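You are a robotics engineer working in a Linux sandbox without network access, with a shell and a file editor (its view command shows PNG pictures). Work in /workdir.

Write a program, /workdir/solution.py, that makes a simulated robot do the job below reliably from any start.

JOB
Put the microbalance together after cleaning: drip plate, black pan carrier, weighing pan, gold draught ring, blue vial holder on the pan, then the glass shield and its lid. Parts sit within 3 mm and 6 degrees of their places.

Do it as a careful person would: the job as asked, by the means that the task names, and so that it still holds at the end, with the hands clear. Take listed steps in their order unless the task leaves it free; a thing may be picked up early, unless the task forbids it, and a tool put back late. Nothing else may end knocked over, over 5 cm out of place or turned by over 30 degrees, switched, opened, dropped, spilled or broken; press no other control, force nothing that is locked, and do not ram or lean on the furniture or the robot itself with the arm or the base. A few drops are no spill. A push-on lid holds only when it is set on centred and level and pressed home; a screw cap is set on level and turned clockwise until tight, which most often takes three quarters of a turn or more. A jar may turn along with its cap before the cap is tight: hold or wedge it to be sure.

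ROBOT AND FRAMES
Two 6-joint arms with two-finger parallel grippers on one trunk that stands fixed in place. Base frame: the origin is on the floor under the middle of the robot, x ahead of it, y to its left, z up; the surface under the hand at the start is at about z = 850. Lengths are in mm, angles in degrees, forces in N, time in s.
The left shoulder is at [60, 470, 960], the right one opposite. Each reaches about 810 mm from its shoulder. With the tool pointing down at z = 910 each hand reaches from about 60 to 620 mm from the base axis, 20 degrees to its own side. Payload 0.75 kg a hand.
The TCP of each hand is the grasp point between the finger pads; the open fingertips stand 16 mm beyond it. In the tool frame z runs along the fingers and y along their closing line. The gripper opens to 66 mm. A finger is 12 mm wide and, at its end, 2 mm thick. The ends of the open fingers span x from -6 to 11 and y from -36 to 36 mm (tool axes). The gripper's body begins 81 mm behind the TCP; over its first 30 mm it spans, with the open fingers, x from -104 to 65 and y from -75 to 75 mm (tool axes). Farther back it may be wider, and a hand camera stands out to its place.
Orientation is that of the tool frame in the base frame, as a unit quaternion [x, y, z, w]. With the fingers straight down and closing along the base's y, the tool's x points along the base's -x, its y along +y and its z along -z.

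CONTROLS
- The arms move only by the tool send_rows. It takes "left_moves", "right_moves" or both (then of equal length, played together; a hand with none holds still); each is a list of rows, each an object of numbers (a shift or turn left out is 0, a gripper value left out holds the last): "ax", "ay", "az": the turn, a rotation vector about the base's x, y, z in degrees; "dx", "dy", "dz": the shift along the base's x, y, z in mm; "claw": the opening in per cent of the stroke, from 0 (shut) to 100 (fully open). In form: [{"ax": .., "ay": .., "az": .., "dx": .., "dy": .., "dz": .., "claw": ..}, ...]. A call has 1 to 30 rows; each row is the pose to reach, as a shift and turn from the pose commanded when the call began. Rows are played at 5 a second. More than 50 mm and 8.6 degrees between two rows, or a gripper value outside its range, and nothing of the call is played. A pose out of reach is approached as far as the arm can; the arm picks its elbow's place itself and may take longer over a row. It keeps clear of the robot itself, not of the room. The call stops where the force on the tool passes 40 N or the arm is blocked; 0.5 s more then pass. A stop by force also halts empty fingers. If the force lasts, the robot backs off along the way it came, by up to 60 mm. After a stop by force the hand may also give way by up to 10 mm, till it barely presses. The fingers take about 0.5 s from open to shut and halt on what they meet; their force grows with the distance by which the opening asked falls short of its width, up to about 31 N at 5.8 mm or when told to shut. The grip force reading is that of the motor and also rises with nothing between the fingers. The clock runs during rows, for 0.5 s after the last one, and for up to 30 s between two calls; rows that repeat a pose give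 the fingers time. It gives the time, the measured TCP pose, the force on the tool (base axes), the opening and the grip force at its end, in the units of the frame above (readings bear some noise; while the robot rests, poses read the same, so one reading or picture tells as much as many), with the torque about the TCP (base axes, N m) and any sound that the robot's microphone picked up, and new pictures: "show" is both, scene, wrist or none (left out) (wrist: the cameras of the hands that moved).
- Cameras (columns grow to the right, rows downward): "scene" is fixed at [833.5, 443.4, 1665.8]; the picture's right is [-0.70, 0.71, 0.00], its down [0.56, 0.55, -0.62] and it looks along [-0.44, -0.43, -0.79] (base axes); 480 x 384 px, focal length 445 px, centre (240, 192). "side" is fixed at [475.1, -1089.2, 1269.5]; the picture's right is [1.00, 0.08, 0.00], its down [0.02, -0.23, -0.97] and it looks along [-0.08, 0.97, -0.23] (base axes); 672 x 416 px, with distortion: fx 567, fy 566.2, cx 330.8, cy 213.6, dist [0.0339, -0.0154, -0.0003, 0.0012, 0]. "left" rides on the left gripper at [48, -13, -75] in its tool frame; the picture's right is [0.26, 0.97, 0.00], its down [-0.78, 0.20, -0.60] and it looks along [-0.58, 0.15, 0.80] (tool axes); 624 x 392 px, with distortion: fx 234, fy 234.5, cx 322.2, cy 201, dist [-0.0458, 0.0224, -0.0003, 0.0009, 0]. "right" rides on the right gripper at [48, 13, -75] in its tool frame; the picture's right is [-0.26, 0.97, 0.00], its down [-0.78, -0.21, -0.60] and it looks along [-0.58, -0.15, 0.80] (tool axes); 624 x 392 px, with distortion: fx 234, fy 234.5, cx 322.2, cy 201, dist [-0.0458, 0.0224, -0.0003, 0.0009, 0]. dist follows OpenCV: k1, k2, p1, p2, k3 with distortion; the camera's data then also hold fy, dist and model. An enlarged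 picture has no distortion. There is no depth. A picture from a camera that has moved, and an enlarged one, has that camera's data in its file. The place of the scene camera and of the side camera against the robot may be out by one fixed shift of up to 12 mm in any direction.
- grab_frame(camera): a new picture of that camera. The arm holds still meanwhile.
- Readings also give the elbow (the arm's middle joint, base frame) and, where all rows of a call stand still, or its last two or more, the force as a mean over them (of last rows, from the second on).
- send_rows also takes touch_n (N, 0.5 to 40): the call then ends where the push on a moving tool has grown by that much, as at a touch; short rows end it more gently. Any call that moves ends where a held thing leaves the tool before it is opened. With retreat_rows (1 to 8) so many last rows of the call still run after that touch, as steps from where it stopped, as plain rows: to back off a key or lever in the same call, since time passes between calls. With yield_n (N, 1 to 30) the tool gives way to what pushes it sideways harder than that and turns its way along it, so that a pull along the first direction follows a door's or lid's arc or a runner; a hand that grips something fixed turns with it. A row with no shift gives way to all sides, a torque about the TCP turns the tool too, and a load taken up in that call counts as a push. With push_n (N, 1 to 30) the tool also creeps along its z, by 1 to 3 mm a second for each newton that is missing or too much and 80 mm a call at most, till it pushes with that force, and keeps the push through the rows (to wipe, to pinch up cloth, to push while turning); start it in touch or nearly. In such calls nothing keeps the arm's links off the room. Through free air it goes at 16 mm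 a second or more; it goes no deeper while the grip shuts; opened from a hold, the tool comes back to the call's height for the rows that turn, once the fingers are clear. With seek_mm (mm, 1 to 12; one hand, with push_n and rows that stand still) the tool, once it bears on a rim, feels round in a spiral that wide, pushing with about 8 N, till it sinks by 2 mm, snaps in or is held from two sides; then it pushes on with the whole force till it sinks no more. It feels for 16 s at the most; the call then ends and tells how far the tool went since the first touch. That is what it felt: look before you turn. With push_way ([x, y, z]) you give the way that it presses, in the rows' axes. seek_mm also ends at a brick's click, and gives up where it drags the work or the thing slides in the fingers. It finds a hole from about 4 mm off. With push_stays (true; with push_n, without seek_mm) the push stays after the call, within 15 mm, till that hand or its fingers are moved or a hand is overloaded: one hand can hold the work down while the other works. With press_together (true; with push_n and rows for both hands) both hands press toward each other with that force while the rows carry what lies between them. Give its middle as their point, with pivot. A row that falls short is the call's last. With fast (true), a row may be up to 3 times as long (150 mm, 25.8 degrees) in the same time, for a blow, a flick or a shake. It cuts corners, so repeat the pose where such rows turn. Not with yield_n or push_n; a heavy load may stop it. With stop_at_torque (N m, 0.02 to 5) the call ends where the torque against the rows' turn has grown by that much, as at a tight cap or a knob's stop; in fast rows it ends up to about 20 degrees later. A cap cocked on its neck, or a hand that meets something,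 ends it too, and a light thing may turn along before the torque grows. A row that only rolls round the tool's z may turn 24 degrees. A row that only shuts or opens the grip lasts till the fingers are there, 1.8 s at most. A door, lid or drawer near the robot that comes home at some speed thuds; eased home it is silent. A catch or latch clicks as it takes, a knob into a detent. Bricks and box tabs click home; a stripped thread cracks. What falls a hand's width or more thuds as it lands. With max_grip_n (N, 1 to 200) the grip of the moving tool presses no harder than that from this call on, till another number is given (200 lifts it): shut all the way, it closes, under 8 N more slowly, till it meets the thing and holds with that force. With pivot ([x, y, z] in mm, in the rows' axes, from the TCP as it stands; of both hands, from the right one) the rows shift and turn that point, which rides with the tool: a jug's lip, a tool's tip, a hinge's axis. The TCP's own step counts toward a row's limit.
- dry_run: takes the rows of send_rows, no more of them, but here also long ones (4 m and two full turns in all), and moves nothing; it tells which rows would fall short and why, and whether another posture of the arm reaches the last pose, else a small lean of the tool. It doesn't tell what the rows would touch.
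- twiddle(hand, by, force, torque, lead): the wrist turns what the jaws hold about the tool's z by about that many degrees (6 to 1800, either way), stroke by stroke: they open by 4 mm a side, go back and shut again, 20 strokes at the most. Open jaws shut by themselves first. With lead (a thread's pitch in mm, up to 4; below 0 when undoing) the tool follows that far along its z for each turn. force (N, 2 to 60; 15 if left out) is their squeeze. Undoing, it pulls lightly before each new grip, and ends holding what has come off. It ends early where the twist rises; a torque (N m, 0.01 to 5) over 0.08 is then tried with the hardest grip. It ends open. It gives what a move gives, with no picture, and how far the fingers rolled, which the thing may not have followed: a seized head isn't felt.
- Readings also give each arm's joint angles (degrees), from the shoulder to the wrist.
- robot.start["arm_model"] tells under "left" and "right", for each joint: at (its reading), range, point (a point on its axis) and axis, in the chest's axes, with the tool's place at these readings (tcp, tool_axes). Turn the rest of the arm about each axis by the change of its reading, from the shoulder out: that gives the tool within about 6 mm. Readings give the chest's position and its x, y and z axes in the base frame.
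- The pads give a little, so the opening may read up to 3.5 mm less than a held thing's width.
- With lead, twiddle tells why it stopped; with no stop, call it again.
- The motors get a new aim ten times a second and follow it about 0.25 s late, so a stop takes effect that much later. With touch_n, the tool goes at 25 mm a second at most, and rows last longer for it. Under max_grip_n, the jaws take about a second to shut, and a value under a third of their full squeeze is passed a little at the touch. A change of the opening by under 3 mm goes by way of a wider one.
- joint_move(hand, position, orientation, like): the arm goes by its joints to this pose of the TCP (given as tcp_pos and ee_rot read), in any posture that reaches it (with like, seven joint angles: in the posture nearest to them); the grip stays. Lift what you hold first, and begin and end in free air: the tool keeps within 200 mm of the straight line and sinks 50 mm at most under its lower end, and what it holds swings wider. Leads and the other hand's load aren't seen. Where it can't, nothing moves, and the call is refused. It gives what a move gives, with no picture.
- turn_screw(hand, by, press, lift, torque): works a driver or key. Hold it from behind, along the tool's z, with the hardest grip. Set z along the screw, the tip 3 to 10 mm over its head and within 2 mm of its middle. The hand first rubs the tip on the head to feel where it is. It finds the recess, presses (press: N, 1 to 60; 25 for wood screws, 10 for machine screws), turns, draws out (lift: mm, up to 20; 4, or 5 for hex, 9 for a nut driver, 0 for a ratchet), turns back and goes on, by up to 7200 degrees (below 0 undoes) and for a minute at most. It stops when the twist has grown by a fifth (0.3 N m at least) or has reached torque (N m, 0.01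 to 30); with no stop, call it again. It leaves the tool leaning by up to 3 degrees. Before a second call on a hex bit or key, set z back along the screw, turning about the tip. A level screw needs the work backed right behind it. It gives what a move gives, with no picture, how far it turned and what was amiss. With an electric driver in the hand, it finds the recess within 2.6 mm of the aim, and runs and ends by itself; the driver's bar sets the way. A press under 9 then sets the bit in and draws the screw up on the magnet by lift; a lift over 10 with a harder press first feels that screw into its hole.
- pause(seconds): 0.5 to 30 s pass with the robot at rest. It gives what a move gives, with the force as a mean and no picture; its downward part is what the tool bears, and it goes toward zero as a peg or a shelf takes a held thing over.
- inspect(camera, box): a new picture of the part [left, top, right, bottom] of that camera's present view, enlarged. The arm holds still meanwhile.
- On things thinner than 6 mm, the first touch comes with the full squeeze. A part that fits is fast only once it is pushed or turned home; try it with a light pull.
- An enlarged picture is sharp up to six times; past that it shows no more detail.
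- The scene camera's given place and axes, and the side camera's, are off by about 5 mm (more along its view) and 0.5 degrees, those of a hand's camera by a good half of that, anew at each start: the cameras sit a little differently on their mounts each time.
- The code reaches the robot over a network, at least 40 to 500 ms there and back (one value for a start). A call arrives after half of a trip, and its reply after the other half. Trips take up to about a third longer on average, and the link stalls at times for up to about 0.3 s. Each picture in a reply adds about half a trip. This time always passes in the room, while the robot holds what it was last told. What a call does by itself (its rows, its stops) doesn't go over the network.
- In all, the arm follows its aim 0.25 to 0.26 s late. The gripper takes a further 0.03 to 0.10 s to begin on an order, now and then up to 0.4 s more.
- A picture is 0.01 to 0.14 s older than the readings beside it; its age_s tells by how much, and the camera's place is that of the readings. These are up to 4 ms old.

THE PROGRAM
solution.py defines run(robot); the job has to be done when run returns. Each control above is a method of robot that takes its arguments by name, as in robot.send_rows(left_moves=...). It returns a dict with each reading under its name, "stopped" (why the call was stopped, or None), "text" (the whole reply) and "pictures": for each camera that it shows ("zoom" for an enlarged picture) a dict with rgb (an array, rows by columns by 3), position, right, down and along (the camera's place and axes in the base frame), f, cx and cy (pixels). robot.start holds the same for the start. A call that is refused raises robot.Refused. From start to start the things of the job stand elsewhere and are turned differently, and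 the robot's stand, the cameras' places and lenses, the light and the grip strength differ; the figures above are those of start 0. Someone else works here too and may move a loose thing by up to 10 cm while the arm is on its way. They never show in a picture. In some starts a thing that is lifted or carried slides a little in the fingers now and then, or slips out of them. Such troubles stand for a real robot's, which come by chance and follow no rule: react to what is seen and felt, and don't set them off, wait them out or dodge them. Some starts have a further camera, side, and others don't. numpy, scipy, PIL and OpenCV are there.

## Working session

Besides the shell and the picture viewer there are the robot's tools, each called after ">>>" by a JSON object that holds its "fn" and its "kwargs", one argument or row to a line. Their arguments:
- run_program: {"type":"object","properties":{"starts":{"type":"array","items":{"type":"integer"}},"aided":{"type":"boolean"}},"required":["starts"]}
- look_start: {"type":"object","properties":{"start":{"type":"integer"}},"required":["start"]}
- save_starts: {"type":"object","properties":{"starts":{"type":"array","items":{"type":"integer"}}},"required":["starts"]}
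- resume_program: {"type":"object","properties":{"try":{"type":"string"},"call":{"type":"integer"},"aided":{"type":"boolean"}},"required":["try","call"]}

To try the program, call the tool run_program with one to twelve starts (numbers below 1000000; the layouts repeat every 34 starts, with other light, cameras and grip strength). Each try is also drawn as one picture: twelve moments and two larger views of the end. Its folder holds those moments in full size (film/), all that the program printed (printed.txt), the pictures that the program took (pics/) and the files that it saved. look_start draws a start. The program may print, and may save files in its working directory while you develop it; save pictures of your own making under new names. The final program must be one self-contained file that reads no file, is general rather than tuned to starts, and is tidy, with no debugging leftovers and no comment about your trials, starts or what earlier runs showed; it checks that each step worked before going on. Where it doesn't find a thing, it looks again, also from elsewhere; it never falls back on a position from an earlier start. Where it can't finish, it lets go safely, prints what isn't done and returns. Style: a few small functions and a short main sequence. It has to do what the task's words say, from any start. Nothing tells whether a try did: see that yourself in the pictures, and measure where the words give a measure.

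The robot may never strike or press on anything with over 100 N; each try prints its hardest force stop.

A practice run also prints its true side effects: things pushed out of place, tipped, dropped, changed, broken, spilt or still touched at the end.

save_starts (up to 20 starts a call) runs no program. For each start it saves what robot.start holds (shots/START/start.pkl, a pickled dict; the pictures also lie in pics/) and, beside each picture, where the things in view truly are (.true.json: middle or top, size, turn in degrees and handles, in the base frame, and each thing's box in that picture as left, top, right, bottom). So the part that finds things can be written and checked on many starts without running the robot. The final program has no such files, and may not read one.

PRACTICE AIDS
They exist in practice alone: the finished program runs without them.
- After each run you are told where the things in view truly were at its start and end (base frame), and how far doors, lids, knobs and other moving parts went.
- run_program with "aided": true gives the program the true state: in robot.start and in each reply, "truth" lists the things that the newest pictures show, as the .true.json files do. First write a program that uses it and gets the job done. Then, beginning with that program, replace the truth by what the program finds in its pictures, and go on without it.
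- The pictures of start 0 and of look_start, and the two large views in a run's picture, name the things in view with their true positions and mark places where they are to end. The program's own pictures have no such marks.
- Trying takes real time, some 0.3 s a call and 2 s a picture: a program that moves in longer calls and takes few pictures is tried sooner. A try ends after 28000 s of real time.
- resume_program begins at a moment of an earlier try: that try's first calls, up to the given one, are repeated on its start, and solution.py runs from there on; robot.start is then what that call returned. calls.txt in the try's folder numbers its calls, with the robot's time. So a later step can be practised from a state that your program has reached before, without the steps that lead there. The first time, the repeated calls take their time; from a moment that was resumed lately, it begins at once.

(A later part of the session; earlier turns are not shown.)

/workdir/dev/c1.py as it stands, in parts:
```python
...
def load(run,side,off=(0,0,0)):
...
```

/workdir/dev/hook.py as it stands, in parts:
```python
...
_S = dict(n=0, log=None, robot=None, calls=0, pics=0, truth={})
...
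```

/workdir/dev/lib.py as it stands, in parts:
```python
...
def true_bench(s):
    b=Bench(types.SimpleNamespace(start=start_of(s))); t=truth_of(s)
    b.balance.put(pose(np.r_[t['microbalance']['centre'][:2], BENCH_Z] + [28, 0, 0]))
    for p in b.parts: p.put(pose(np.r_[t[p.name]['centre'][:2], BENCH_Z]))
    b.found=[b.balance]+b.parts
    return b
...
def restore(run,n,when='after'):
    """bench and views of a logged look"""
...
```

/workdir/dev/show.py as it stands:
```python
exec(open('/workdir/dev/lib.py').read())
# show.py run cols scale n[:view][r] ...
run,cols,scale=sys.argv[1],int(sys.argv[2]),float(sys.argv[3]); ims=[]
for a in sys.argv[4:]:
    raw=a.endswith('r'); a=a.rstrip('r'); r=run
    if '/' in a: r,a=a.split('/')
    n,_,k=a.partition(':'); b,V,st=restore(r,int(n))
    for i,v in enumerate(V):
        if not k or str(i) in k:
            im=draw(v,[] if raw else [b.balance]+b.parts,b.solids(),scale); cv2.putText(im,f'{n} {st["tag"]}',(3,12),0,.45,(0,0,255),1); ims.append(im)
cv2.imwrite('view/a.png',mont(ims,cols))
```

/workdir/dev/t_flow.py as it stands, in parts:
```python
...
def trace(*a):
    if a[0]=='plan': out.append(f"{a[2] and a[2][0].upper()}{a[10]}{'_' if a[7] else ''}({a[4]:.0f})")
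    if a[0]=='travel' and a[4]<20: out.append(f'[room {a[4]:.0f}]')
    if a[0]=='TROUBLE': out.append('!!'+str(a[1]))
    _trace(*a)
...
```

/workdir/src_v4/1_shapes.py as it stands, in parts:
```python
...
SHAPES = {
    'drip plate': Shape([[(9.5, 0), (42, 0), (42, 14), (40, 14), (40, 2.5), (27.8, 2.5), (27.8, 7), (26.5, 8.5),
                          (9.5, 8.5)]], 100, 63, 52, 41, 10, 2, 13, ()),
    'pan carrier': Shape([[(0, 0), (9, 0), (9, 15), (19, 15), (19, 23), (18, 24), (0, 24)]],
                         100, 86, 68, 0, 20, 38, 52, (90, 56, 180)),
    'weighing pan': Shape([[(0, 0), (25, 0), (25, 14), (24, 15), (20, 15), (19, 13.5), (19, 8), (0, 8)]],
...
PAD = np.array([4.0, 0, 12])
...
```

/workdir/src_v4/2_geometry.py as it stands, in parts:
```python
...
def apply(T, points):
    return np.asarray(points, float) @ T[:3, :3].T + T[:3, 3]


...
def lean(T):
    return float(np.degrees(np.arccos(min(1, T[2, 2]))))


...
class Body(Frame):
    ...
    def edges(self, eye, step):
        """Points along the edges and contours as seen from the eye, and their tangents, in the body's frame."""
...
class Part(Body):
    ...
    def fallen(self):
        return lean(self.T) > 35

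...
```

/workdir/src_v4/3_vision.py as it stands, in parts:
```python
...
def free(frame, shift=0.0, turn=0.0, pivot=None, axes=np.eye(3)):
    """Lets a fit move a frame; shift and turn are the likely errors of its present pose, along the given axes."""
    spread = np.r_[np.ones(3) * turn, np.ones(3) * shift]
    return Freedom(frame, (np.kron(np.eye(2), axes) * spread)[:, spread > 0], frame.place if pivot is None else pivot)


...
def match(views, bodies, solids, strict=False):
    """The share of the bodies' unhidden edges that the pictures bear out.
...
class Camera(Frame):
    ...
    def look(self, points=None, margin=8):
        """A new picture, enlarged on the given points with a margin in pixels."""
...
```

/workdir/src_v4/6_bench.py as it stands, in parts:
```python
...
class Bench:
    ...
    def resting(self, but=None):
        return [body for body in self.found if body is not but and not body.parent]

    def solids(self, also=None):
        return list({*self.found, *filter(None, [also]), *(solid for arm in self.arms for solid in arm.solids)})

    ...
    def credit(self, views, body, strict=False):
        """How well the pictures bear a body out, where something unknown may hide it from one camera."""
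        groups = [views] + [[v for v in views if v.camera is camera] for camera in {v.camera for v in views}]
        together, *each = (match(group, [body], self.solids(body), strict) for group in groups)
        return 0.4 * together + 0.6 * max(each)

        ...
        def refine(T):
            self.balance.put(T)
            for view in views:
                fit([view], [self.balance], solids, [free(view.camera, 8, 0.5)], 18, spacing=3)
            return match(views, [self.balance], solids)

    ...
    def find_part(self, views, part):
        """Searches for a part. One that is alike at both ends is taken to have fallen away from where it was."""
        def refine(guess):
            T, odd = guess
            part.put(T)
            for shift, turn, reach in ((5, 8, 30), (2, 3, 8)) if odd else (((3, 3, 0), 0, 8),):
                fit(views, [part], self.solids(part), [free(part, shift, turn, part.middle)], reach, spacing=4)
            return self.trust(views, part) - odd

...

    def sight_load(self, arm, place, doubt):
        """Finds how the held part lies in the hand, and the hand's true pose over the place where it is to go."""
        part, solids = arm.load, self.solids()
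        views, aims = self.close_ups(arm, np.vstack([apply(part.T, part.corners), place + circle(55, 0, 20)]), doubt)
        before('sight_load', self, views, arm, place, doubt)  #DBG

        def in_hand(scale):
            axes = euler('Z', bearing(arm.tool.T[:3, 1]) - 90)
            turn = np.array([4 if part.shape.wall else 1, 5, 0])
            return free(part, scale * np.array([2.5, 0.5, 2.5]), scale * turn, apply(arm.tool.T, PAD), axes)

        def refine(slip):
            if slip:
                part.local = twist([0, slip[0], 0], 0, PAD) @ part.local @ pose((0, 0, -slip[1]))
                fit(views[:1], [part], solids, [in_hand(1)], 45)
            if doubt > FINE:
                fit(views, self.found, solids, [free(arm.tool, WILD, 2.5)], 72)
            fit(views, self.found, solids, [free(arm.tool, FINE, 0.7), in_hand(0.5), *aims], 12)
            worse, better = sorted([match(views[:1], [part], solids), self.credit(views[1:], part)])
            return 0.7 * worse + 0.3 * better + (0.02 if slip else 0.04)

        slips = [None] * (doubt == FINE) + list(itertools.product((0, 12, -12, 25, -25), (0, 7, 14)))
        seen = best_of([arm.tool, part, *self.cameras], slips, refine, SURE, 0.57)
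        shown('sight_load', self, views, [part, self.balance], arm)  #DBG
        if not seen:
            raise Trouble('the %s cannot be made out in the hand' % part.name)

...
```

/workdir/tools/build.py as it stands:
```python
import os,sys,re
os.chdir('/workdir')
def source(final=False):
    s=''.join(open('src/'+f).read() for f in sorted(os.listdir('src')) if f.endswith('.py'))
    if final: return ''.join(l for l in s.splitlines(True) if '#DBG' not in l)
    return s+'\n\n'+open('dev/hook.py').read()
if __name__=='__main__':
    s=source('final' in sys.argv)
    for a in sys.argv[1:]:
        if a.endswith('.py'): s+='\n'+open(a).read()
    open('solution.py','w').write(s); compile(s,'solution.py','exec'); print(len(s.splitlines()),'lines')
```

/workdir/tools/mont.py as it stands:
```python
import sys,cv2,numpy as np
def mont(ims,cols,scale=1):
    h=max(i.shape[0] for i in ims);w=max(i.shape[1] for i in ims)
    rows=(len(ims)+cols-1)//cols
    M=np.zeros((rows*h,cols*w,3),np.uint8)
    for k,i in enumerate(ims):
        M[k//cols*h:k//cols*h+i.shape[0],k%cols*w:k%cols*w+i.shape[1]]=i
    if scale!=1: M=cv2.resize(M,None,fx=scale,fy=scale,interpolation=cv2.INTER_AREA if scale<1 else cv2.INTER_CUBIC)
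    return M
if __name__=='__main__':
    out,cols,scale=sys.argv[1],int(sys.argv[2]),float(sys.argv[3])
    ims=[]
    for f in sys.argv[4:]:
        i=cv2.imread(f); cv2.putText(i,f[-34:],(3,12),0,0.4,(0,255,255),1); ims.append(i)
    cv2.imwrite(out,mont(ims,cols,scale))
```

View /workdir/view/a.png

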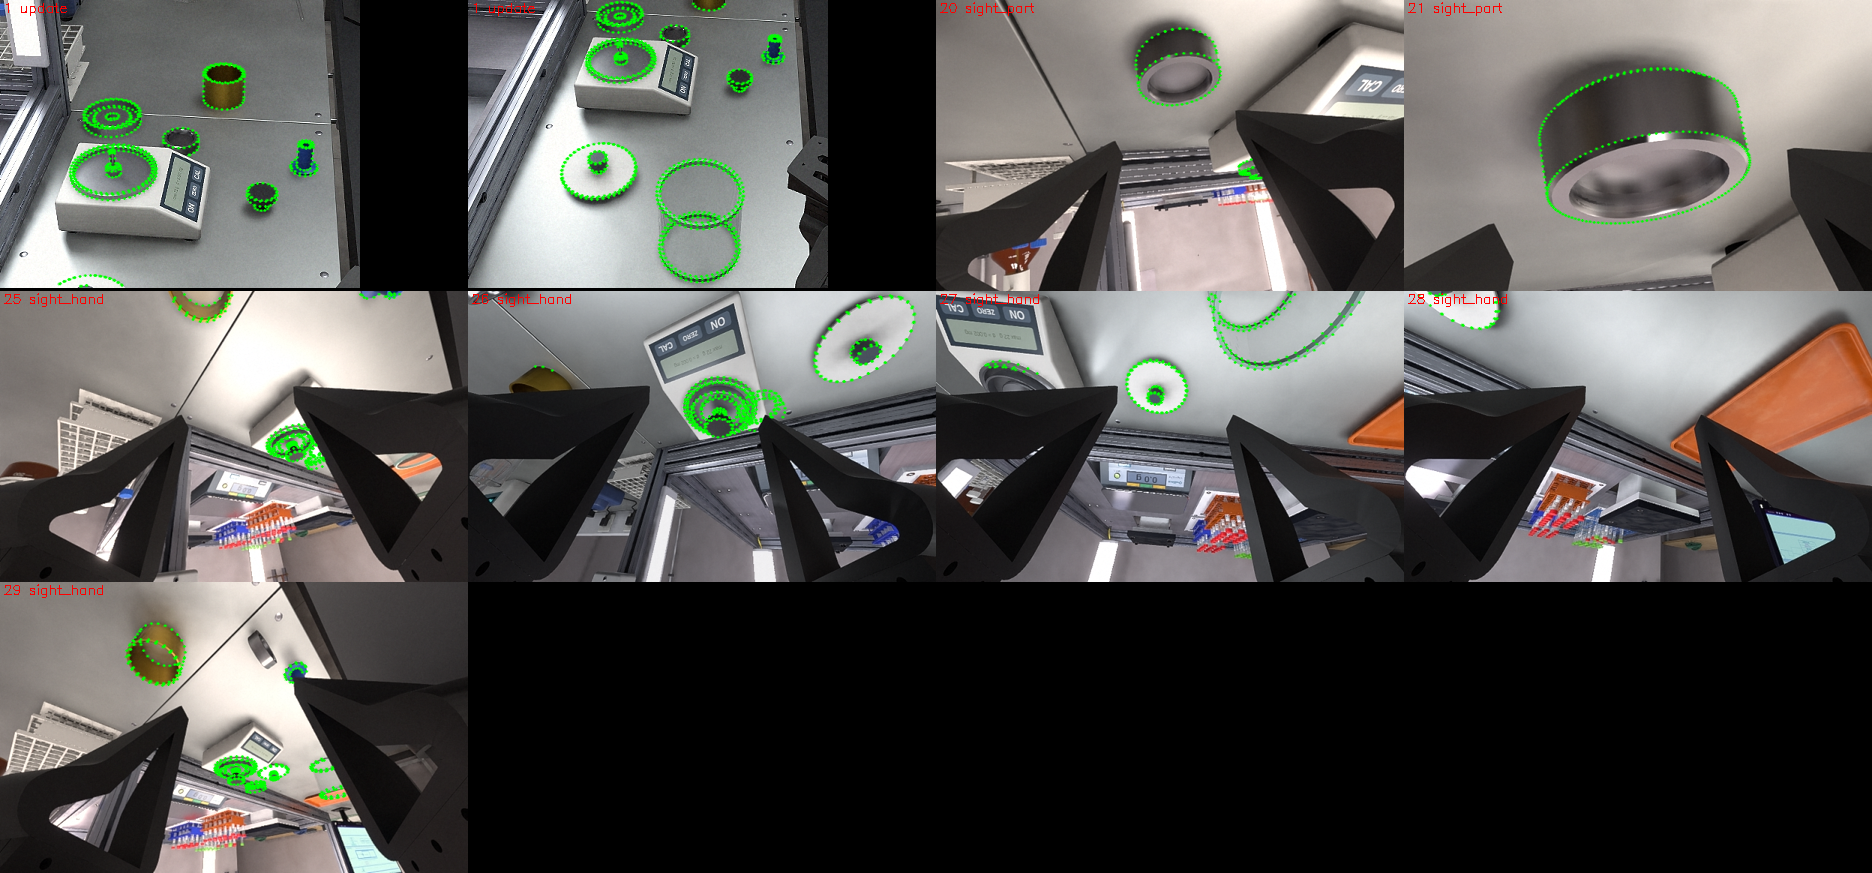

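```bash
cd /workdir; awk '/look29 /{f=1} /look30 /{f=0} f' runs/017_start46/trace.txt | grep "guess\|look" | cut -c1-160; awk '/look21 /{f=1} /look23 /{f=0} f' runs/017_start46/trace.txt | grep "guess\|look" | cut -c1-160 | head -20; cat dev/t_fall.py dev/t_false2.py; python dev/show.py 017_start46 3 1.2 22:12 22:12r 29 29r
```

```text
[160] look29 sight_hand balance:0.50 shield:0.57 lid:0.64 ring:0.60 holder:0.65 plate:0.47 carrier:0.40 bias [  7.5 -13.5  -0.5] [-1.   1.8 -3. ]
[160]     guess [437. 322. 850.] 0 0 0 0.01
[160]     guess [585. 248. 850.] 0 0 0 0.0
[160]     guess [491. 702. 850.] 0 0 0 0.01
[160]     guess [496.8  17.5 875. ] 90 120 0.04 -0.04
[160]     guess [514.8  27.5 875. ] 90 120 0.04 -0.04
[160]     guess [342.5 558.  875. ] 90 180 0.04 -0.03
[160]     guess [354.5 652.  875. ] 90 180 0.04 -0.04
[160]     guess [280.  101.4 875. ] 90 160 0.04 -0.04
[160]     guess [356.5 670.  875. ] 90 180 0.04 -0.04
[160]     guess [436.  116.  951.5] 180 0 0.1 0.05
[160]     guess [426.  120.  951.5] 180 0 0.1 0.05
[160]     guess [573.8  98.5 961.5] 90 -120 0.1 0.08
[160]     guess [577.7 100.8 961.5] 90 -140 0.1 0.07
[164]     guess 48 0.67
[108] look21 sight_part pan:0.61 bias [ -2.9 -19.    6.7] [ 1.8  2.7 -2.7]
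[131]     guess [ 367. -154.  850.] 0 0 0 0.0
[131]     guess [ 385. -148.  850.] 0 0 0 0.0
[131]     guess [473. 108. 850.] 0 0 0 -0.17
[131]     guess [594.  -44.6 875. ] 90 20 0.04 0.15
[131]     guess [216.5 -72.  875. ] 90 180 0.04 0.08
[131]     guess [ 216.5 -114.   875. ] 90 180 0.04 -0.03
[131]     guess [212.5 144.  875. ] 90 180 0.04 -0.03
[131]     guess [532.  312.6 875. ] 90 -160 0.04 0.07
[131]     guess [214.5 170.  875. ] 90 180 0.04 -0.02
[131]     guess [553.   91.4 961.5] 90 20 0.1 0.05
[131]     guess [474.  244.  951.5] 180 0 0.1 0.34
[131]     guess [484.  248.  951.5] 180 0 0.1 0.11
[131]     guess [498. 202. 917.] 180 0 0.1 0.12
[131] look22 update balance:0.52,0.57,0.61,0.54 shield:0.00,0.00,0.67,0.61 lid:0.00,0.55,0.58,0.58 ring:0.69,0.62,0.67,0.69 holder:0.67,0.66,0.61,0.59 plate:0.6
[135]     guess [0. 0. 0.] 0.06
[135]     guess [-12.   0.   0.] 0.05
[135]     guess [  0. -12.   0.] 0.05
[135]     guess [ 0. 12.  0.] 0.05
[135]     guess [12.  0.  0.] 0.05
exec(open('/workdir/dev/lib.py').read())
run,n,name=sys.argv[1],int(sys.argv[2]),sys.argv[3]
b,V,st=restore(run,n)
p=[p for p in b.parts if name in p.name][0]
if p.parent: p.attach(None)
for a in b.arms: a.load=None
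if p in b.found: b.found.remove(p)
print('was',*brief(p.T), st['truth'].get(p.name))
t=time.process_time(); b.find_part(V,p); print('cpu',time.process_time()-t,p in b.found,*brief(p.T),p.middle)
cv2.imwrite('view/a.png',mont([draw(v,[p],b.solids(p),.8) for v in V],3))
if '-p' in sys.argv:
    for q in b.parts: q.home=q.place[2]>890 and q is not p
    t=time.process_time(); m=next_move(b,p); print(time.process_time()-t)
exec(open('/workdir/dev/lib.py').read())
cv2.setNumThreads(1)
# best false score of the full search, per part
run,n=sys.argv[1],int(sys.argv[2]); b,V,st=restore(run,n); G=[]
def trace(*a):
    if 'guess' in a[0]: G.append((a[-1],a[-2],p.middle.round(),round(lean(p.T))))
_bo=best_of
def best_of(f,g,r,least,enough=0): return _bo(f,g,r,least,9)
for p in b.parts:
    if sys.argv[3:] and not any(k in p.name for k in sys.argv[3:]): continue
    T=p.T; mid=p.middle; G.clear(); t=time.process_time(); b.found.remove(p); b.find_part(V,p)
    wrong=sorted([g for g in G if norm(g[2]-mid)>30],key=lambda g:-g[0])[:2]; near=sorted([g for g in G if 4<norm(g[2]-mid)<=30 or norm(g[2]-mid)<=4 and g[3]>10],key=lambda g:-g[0])[:1]
    print(p.name,'home' if p.home else '', 'best',max(g[0] for g in G),'n',len(G),'wrong',wrong,'near',near,'%.0fs'%(time.process_time()-t),flush=True)
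    p.put(T)
    if p not in b.found: b.found.append(p)
```

View /workdir/view/a.png

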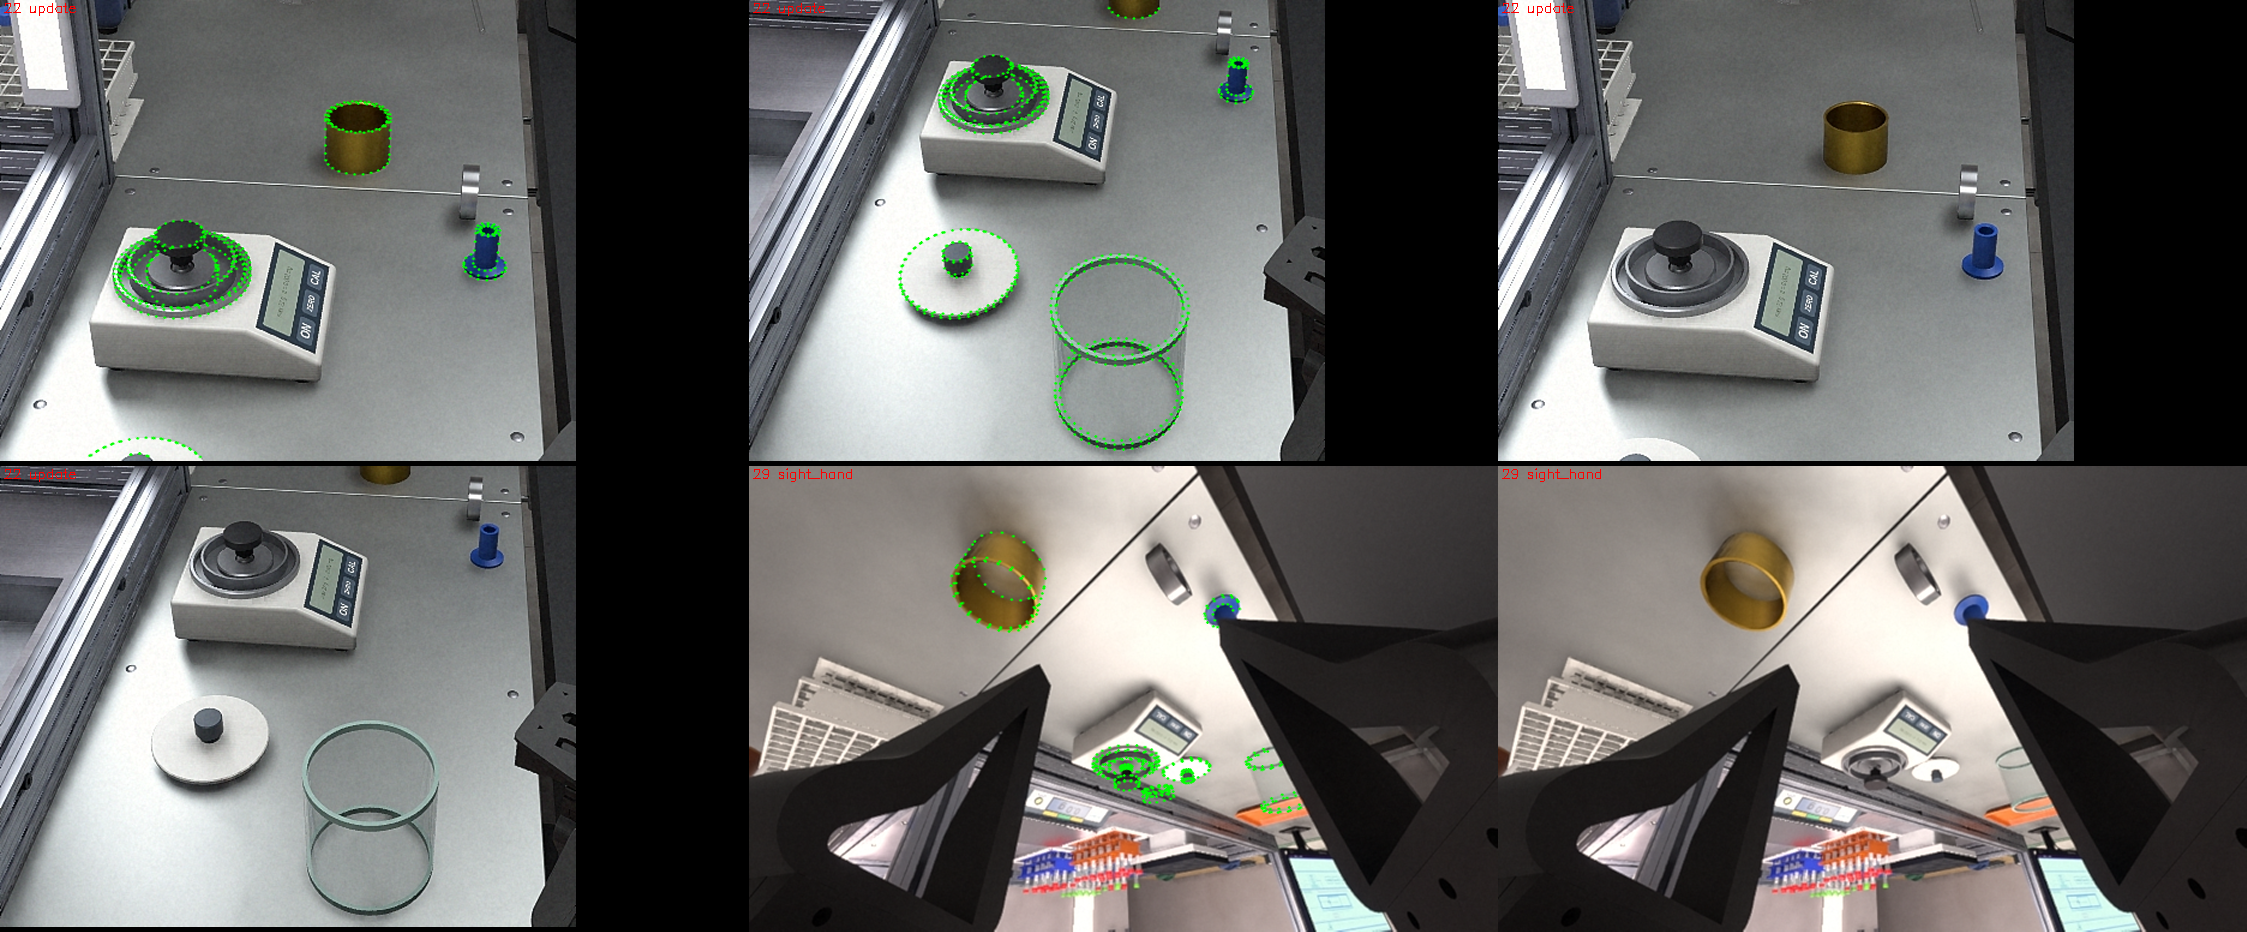

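```bash
cd /workdir; cat > dev/c_load.py <<'EOF'
exec(open('/workdir/dev/lib.py').read())
cv2.setNumThreads(1)
# collects, for logged sight_load looks, every hypothesis' scores and true error: c_load.py out part/of runs...
import io,re
shown=lambda *a:None
out=sys.argv[1]; k,of=map(int,sys.argv[2].split('/')); jobs=[]
for r in sys.argv[3:]:
    for d in sorted(glob.glob(f'runs/{r}_start*')):
        g=0
        for l in open(d+'/trace.txt'):
            if ' guess ' in l: g+=1
            m=re.search(r'look(\d+) (\w+)',l)
            if m:
                if m.group(2)=='sight_load' and (g>2 or 'holder' in l): jobs.append((os.path.basename(d),int(m.group(1))))
                g=0
print(len(jobs),flush=True); R=[]
for run,n in jobs[k::of]:
    b,V,st=restore(run,n,'before'); args=st['before']['args']; doubt=args[1]
    arm=[x for x in b.arms if x.side==args[0]][0]; _S['log']=io.StringIO(); p=arm.load
    if p.name not in st['truth']: continue
    tb=st['truth']['microbalance']['centre']; true=st['truth'][p.name]['centre']-np.array([tb[0]+28,tb[1],850])
    for noside in ([1] if len(V)==2 else [0,1] if 'holder' in p.name else [0]):
        b,V,st=restore(run,n,'before')
        if noside: V=V[:2]; b.cameras=b.cameras[:1]
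        b.close_ups=lambda *a:(V,[free(c,turn=0.02) for c in b.cameras]); H=[]
        def best_of(frames,guesses,refine,least,enough=0):
            beg=[f.local for f in frames]; L0=p.local; solids=b.solids()
            for g in guesses:
                for f,l in zip(frames,beg): f.local=l
                sc=refine(g)
                H.append(dict(g=g,sc=sc,m=[match([v],[p],solids) for v in V],s=[match([v],[p],solids,True) for v in V],cr=b.credit(V[1:],p),n=[len(v.edges(p,solids,4).points) for v in V],
                    rest=[match([v],b.resting(),solids) for v in V],err=p.middle-b.balance.place-true,lean=lean(p.T),turn=np.degrees(np.arccos(min(1,L0[:3,2]@p.local[:3,2]))),slide=norm(apply(inv(L0),PAD)-apply(inv(p.local),PAD))))
            return True
        b.sight_load(arm,args[-1],doubt)
        R.append(dict(run=run,n=n,part=p.name,noside=noside,doubt=doubt,tilt=st['truth'][p.name]['tilt'],place=args[-1]-b.balance.place,H=H))
    pickle.dump(R,open(out,'wb'))
EOF
export OMP_NUM_THREADS=1 OPENBLAS_NUM_THREADS=1
(python dev/c_load.py /tmp/cl0.pkl 0/2 017 016 013 > /tmp/cl0.log 2>&1 &) ; (python dev/c_load.py /tmp/cl1.pkl 1/2 017 016 013 > /tmp/cl1.log 2>&1 &) ; sleep 120; cat /tmp/cl0.log; python -c "
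import pickle; print(len(pickle.load(open('/tmp/cl0.pkl','rb'))))"
```

```text
143
10
```

```bash
cd /workdir; cat > dev/t_search.py <<'EOF'
exec(open('/workdir/dev/lib.py').read())
cv2.setNumThreads(1)
# searches anew for every fallen part in logged surveys: t_search.py part/of cams(1|2) [patch.py]
import io,re
k,of=map(int,sys.argv[1].split('/')); cams=int(sys.argv[2]); jobs=[]
for a in sys.argv[3:]:
    if a.endswith('.py'): exec(open(a).read())
if not os.path.exists('/tmp/fallen.pkl'):
    seen=set()
    for d in sorted(glob.glob('runs/01[2-7]_start*')):
        for m in re.finditer(r'look(\d+) update',open(d+'/trace.txt').read()):
            st=pickle.load(open(f'{d}/look{int(m.group(1)):03d}.pkl','rb'))
            for nm,t in st['truth'].items():
                key=(d,nm,tuple(np.round(np.array(t['centre'])/15)))
                if nm in SHAPES and t.get('tilt',0)>35 and key not in seen: seen.add(key); jobs.append((os.path.basename(d),int(m.group(1)),nm))
    pickle.dump(jobs,open('/tmp/fallen.pkl','wb'))
jobs=pickle.load(open('/tmp/fallen.pkl','rb')); ok=0
for run,n,nm in jobs[k::of]:
    b,V,st=restore(run,n); _S['log']=io.StringIO()
    if cams==1: V=[v for v in V if v.camera.name=='scene']; b.cameras=b.cameras[:1]
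    p=[p for p in b.parts if p.name==nm][0]; p.failed=[]
    tb=st['truth']['microbalance']['centre']; true=st['truth'][nm]['centre']-np.array([tb[0]+28,tb[1],850])+b.balance.place
    if p in b.found: b.found.remove(p)
    t=time.process_time(); b.find_part(V,p); sc=[float(l.split()[-1]) for l in _S['log'].getvalue().splitlines()]
    good=p in b.found and norm(p.middle-true)<10; ok+=good
    print(run,n,nm,'OK' if good else 'WRONG' if p in b.found else 'NONE','%.1f'%norm(p.middle-true),'lean',round(lean(p.T)),st['truth'][nm]['tilt'],'best',max(sc),'at',int(np.argmax(sc)),'of',len(sc),'%.0fs'%(time.process_time()-t),flush=True)
print(ok,'of',len(jobs[k::of]))
EOF
sleep 570; python -c "
import pickle; print(len(pickle.load(open('/tmp/cl0.pkl','rb'))))"
```

```text
52
```

```bash
sleep 560; pgrep -f c_load | wc -l; python -c "
import pickle; print(len(pickle.load(open('/tmp/cl0.pkl','rb'))))"
```

```text
2
78
```

```bash
cd /workdir; cat > dev/a_load.py <<'EOF'
import pickle,numpy as np,sys
from numpy.linalg import norm
np.set_printoptions(suppress=True,precision=2,linewidth=200)
R=pickle.load(open('/tmp/cl0.pkl','rb'))+pickle.load(open('/tmp/cl1.pkl','rb'))
def bad(r,h):
    off=2.5 if norm(r['place'][:2])<5 else 9
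    return norm(h['err'])>off or abs(h['lean']-min(r['tilt'],180-r['tilt']))>5
def judge(name,f,enough=0.57,v=False):
    W=N=I=0
    for r in R:
        sc=[f(r,h) for h in r['H']]; first=[i for i,s in enumerate(sc) if s>enough]
        i=first[0] if first else int(np.argmax(sc)); h=r['H'][i]; good=[j for j,x in enumerate(r['H']) if not bad(r,x)]
        if not good: I+=1; continue
        res='NONE' if sc[i]<0.33 else 'WRONG' if bad(r,h) else ''
        W+=res=='WRONG'; N+=res=='NONE'
        if v and res:
            j=max(good,key=lambda j:sc[j]); g=r['H'][j]
            d=lambda h,s:f"{h['g']} {s:.2f} m{np.array(h['m'])} n{h['n']} e{norm(h['err']):.1f} t{h['turn']:.0f} s{h['slide']:.0f}"
            print('  ',r['run'],r['n'],r['part'].split()[-1],r['noside'],r['doubt'],res,d(h,sc[i]),'|',d(g,sc[j]))
    print(name,'wrong',W,'none',N,'impossible',I,'of',len(R))
if __name__=='__main__':
    judge('now',lambda r,h:h['sc'],v=True)
    print('true big changes')
    for r in R:
        g=[h for h in r['H'] if not bad(r,h)]
        if not g: h=min(r['H'],key=lambda h:norm(h['err'])); print('  imp',r['run'],r['n'],r['part'],r['noside'],r['doubt'],h['err'],round(h['lean']),r['tilt'],'%.2f'%h['sc']); continue
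        h=max(g,key=lambda h:h['sc'])
        if h['turn']>7 or h['slide']>6: print('  ',r['run'],r['n'],r['part'],r['noside'],r['doubt'],'turn %.0f slide %.0f sc %.2f'%(h['turn'],h['slide'],h['sc']),'other %.2f'%max([x['sc'] for x in r['H'] if bad(r,x)]+[0]))
EOF
sleep 420; pgrep -f c_load | wc -l; python dev/a_load.py
```

```text
0
   017_start44 51 holder 1 1.5 WRONG (25, 14) 0.39 m[0.27 0.62] n[163, 40] e16.4 t24 s17 | (-12, 0) 0.26 m[0.47 0.14] n[355, 2] e1.2 t0 s2
   017_start63 48 holder 1 6 NONE (-25, 7) 0.29 m[0.14 0.58] n[254, 15] e7.9 t22 s8 | (-12, 0) 0.14 m[0.41 0.  ] n[265, 0] e1.1 t1 s0
   016_start26 43 holder 1 1.5 NONE (12, 14) 0.29 m[0.26 0.29] n[167, 32] e13.4 t16 s13 | None 0.28 m[0.53 0.12] n[296, 76] e1.6 t0 s0
   017_start44 32 ring 1 1.5 NONE (25, 0) 0.26 m[0.24 0.25] n[201, 18] e1.8 t19 s1 | None 0.23 m[0.64 0.  ] n[391, 0] e0.7 t2 s0
   016_start26 42 holder 1 6 NONE (12, 0) 0.23 m[0.46 0.11] n[171, 57] e1.8 t2 s2 | (12, 0) 0.23 m[0.46 0.11] n[171, 57] e1.8 t2 s2
   016_start26 44 holder 1 1.5 NONE None 0.31 m[0.58 0.13] n[198, 33] e1.6 t1 s1 | None 0.31 m[0.58 0.13] n[198, 33] e1.6 t1 s1
   013_start25 32 ring 0 1.5 WRONG (12, 0) 0.51 m[0.74 0.42 0.26] n[612, 488, 412] e2.7 t6 s6 | None 0.45 m[0.25 0.78 0.79] n[646, 478, 390] e0.4 t0 s1
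now wrong 2 none 5 impossible 9 of 203
true big changes
  imp 017_start67 50 shield lid 1 6 [-0.97  0.63  0.05] 14 1 0.20
  imp 016_start0 49 vial holder 0 6 [-6.48 -6.13 -9.79] 4 4 0.47
  imp 016_start0 49 vial holder 1 6 [ -9.02  -8.87 -13.98] 4 4 0.52
  imp 016_start0 51 vial holder 0 1.5 [-10.23 -10.42 -16.94] 1 1 0.52
  imp 016_start0 51 vial holder 1 1.5 [-10.44 -10.71 -17.43] 1 1 0.58
  imp 016_start22 43 vial holder 1 6 [7.83 3.51 2.44] 18 0 0.23
   013_start25 31 draught ring 0 5 turn 0 slide 18 sc 0.76 other 0.25
  imp 017_start44 52 vial holder 1 1.5 [  6.37   3.92 -17.43] 25 26 0.10
  imp 016_start0 50 vial holder 0 1.5 [ -7.75 -12.93 -17.02] 24 2 0.16
  imp 016_start0 50 vial holder 1 1.5 [ -7.73 -12.89 -16.98] 24 2 0.18
```

```bash
cd /workdir; cat > /tmp/a.py <<'EOF'
exec(open('dev/a_load.py').read().split("if __name__")[0])
def mk(k,wmin,pt,ps,base=0.04):
    def f(r,h):
        near,far,n=h['m'][0],h['cr'],sum(h['n'][1:])
        w=n/(n+k+1e-9); far=w*far+(1-w)*near
        return wmin*min(near,far)+(1-wmin)*max(near,far)+base-pt*h['turn']-ps*h['slide']
    return f
for k in (0,50,100,200):
  for wmin in (.7,.5):
    for pt,ps in ((0,0),(.004,.002),(.008,.004)):
        judge(f'k{k} w{wmin} {pt} {ps}',mk(k,wmin,pt,ps))
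judge('x',mk(100,.6,.006,.003),v=True)
# margins
def margin(f):
    M=[]
    for r in R:
        g=[f(r,h) for h in r['H'] if not bad(r,h)]; b=[f(r,h) for h in r['H'] if bad(r,h) and (norm(h['err'])>4 or h['turn']>8)]
        if g and b: M.append((max(g)-max(b),max(g),max(b)))
    M=np.array(M); return np.percentile(M[:,0],[0,2,5,20]),np.percentile(M[:,1],[0,2,5,20]),np.percentile(M[:,2],[100,98,95])
for k in (0,50,100,200):
  for wmin in (.7,.5):
    for pt,ps in ((0,0),(.004,.002),(.008,.004)): print(k,wmin,pt,ps,*margin(mk(k,wmin,pt,ps)))
EOF
python /tmp/a.py; python dev/show.py 016_start0 6 0.6 49 50 51 017_start67/50 016_start22/43
```

```text
k0 w0.7 0 0 wrong 2 none 3 impossible 9 of 203
k0 w0.7 0.004 0.002 wrong 2 none 3 impossible 9 of 203
k0 w0.7 0.008 0.004 wrong 2 none 3 impossible 9 of 203
k0 w0.5 0 0 wrong 2 none 1 impossible 9 of 203
k0 w0.5 0.004 0.002 wrong 2 none 1 impossible 9 of 203
k0 w0.5 0.008 0.004 wrong 1 none 1 impossible 9 of 203
k50 w0.7 0 0 wrong 2 none 0 impossible 9 of 203
k50 w0.7 0.004 0.002 wrong 2 none 0 impossible 9 of 203
k50 w0.7 0.008 0.004 wrong 2 none 0 impossible 9 of 203
k50 w0.5 0 0 wrong 2 none 0 impossible 9 of 203
k50 w0.5 0.004 0.002 wrong 2 none 0 impossible 9 of 203
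k50 w0.5 0.008 0.004 wrong 1 none 0 impossible 9 of 203
k100 w0.7 0 0 wrong 2 none 0 impossible 9 of 203
k100 w0.7 0.004 0.002 wrong 2 none 0 impossible 9 of 203
k100 w0.7 0.008 0.004 wrong 2 none 0 impossible 9 of 203
k100 w0.5 0 0 wrong 2 none 0 impossible 9 of 203
k100 w0.5 0.004 0.002 wrong 2 none 0 impossible 9 of 203
k100 w0.5 0.008 0.004 wrong 2 none 0 impossible 9 of 203
k200 w0.7 0 0 wrong 2 none 0 impossible 9 of 203
k200 w0.7 0.004 0.002 wrong 2 none 0 impossible 9 of 203
k200 w0.7 0.008 0.004 wrong 2 none 0 impossible 9 of 203
k200 w0.5 0 0 wrong 2 none 0 impossible 9 of 203
k200 w0.5 0.004 0.002 wrong 2 none 0 impossible 9 of 203
k200 w0.5 0.008 0.004 wrong 2 none 0 impossible 9 of 203
   017_start44 51 holder 1 1.5 WRONG None 0.51 m[0.47 0.  ] n[347, 0] e2.7 t0 s0 | (-12, 0) 0.50 m[0.47 0.14] n[355, 2] e1.2 t0 s2
   013_start25 32 ring 0 1.5 WRONG (12, 0) 0.53 m[0.74 0.42 0.26] n[612, 488, 412] e2.7 t6 s6 | (-12, 0) 0.48 m[0.26 0.78 0.79] n[648, 479, 392] e0.5 t1 s0
x wrong 2 none 0 impossible 9 of 203
0 0.7 0 0 [-0.16  0.1   0.15  0.23] [0.25 0.37 0.44 0.51] [0.46 0.37 0.34]
0 0.7 0.004 0.002 [-0.12  0.14  0.22  0.27] [0.24 0.37 0.44 0.5 ] [0.4  0.32 0.29]
0 0.7 0.008 0.004 [-0.08  0.21  0.25  0.32] [0.23 0.36 0.43 0.5 ] [0.38 0.27 0.25]
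0 0.5 0 0 [-0.13  0.09  0.17  0.23] [0.33 0.41 0.46 0.53] [0.48 0.41 0.36]
0 0.5 0.004 0.002 [-0.05  0.14  0.22  0.28] [0.32 0.4  0.46 0.53] [0.44 0.36 0.31]
0 0.5 0.008 0.004 [-0.01  0.21  0.25  0.33] [0.32 0.4  0.46 0.53] [0.42 0.32 0.27]
50 0.7 0 0 [0.06 0.12 0.16 0.23] [0.39 0.42 0.45 0.51] [0.44 0.37 0.35]
50 0.7 0.004 0.002 [0.1  0.18 0.22 0.3 ] [0.39 0.42 0.44 0.51] [0.39 0.32 0.28]
50 0.7 0.008 0.004 [0.14 0.23 0.27 0.34] [0.38 0.42 0.44 0.5 ] [0.36 0.27 0.25]
50 0.5 0 0 [0.07 0.13 0.18 0.24] [0.42 0.45 0.48 0.54] [0.45 0.38 0.36]
50 0.5 0.004 0.002 [0.11 0.21 0.23 0.3 ] [0.41 0.45 0.47 0.53] [0.41 0.33 0.3 ]
50 0.5 0.008 0.004 [0.15 0.24 0.28 0.34] [0.41 0.45 0.47 0.53] [0.39 0.29 0.26]
100 0.7 0 0 [0.07 0.12 0.16 0.23] [0.41 0.44 0.44 0.51] [0.44 0.39 0.35]
100 0.7 0.004 0.002 [0.11 0.18 0.22 0.3 ] [0.41 0.43 0.44 0.51] [0.39 0.32 0.28]
100 0.7 0.008 0.004 [0.15 0.23 0.27 0.34] [0.4  0.43 0.44 0.5 ] [0.35 0.27 0.25]
100 0.5 0 0 [0.07 0.13 0.17 0.24] [0.43 0.46 0.47 0.53] [0.44 0.4  0.37]
100 0.5 0.004 0.002 [0.11 0.2  0.23 0.3 ] [0.42 0.45 0.47 0.53] [0.39 0.33 0.3 ]
100 0.5 0.008 0.004 [0.15 0.25 0.28 0.34] [0.41 0.45 0.47 0.52] [0.37 0.29 0.25]
200 0.7 0 0 [0.07 0.11 0.14 0.23] [0.4  0.43 0.44 0.51] [0.44 0.39 0.36]
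200 0.7 0.004 0.002 [0.11 0.17 0.22 0.3 ] [0.4  0.42 0.44 0.5 ] [0.39 0.33 0.3 ]
200 0.7 0.008 0.004 [0.15 0.23 0.26 0.34] [0.39 0.42 0.43 0.5 ] [0.35 0.27 0.25]
200 0.5 0 0 [0.07 0.13 0.15 0.23] [0.43 0.45 0.46 0.53] [0.44 0.4  0.38]
200 0.5 0.004 0.002 [0.11 0.18 0.22 0.3 ] [0.42 0.44 0.46 0.52] [0.39 0.33 0.31]
200 0.5 0.008 0.004 [0.15 0.24 0.27 0.34] [0.42 0.44 0.45 0.51] [0.36 0.27 0.26]
```

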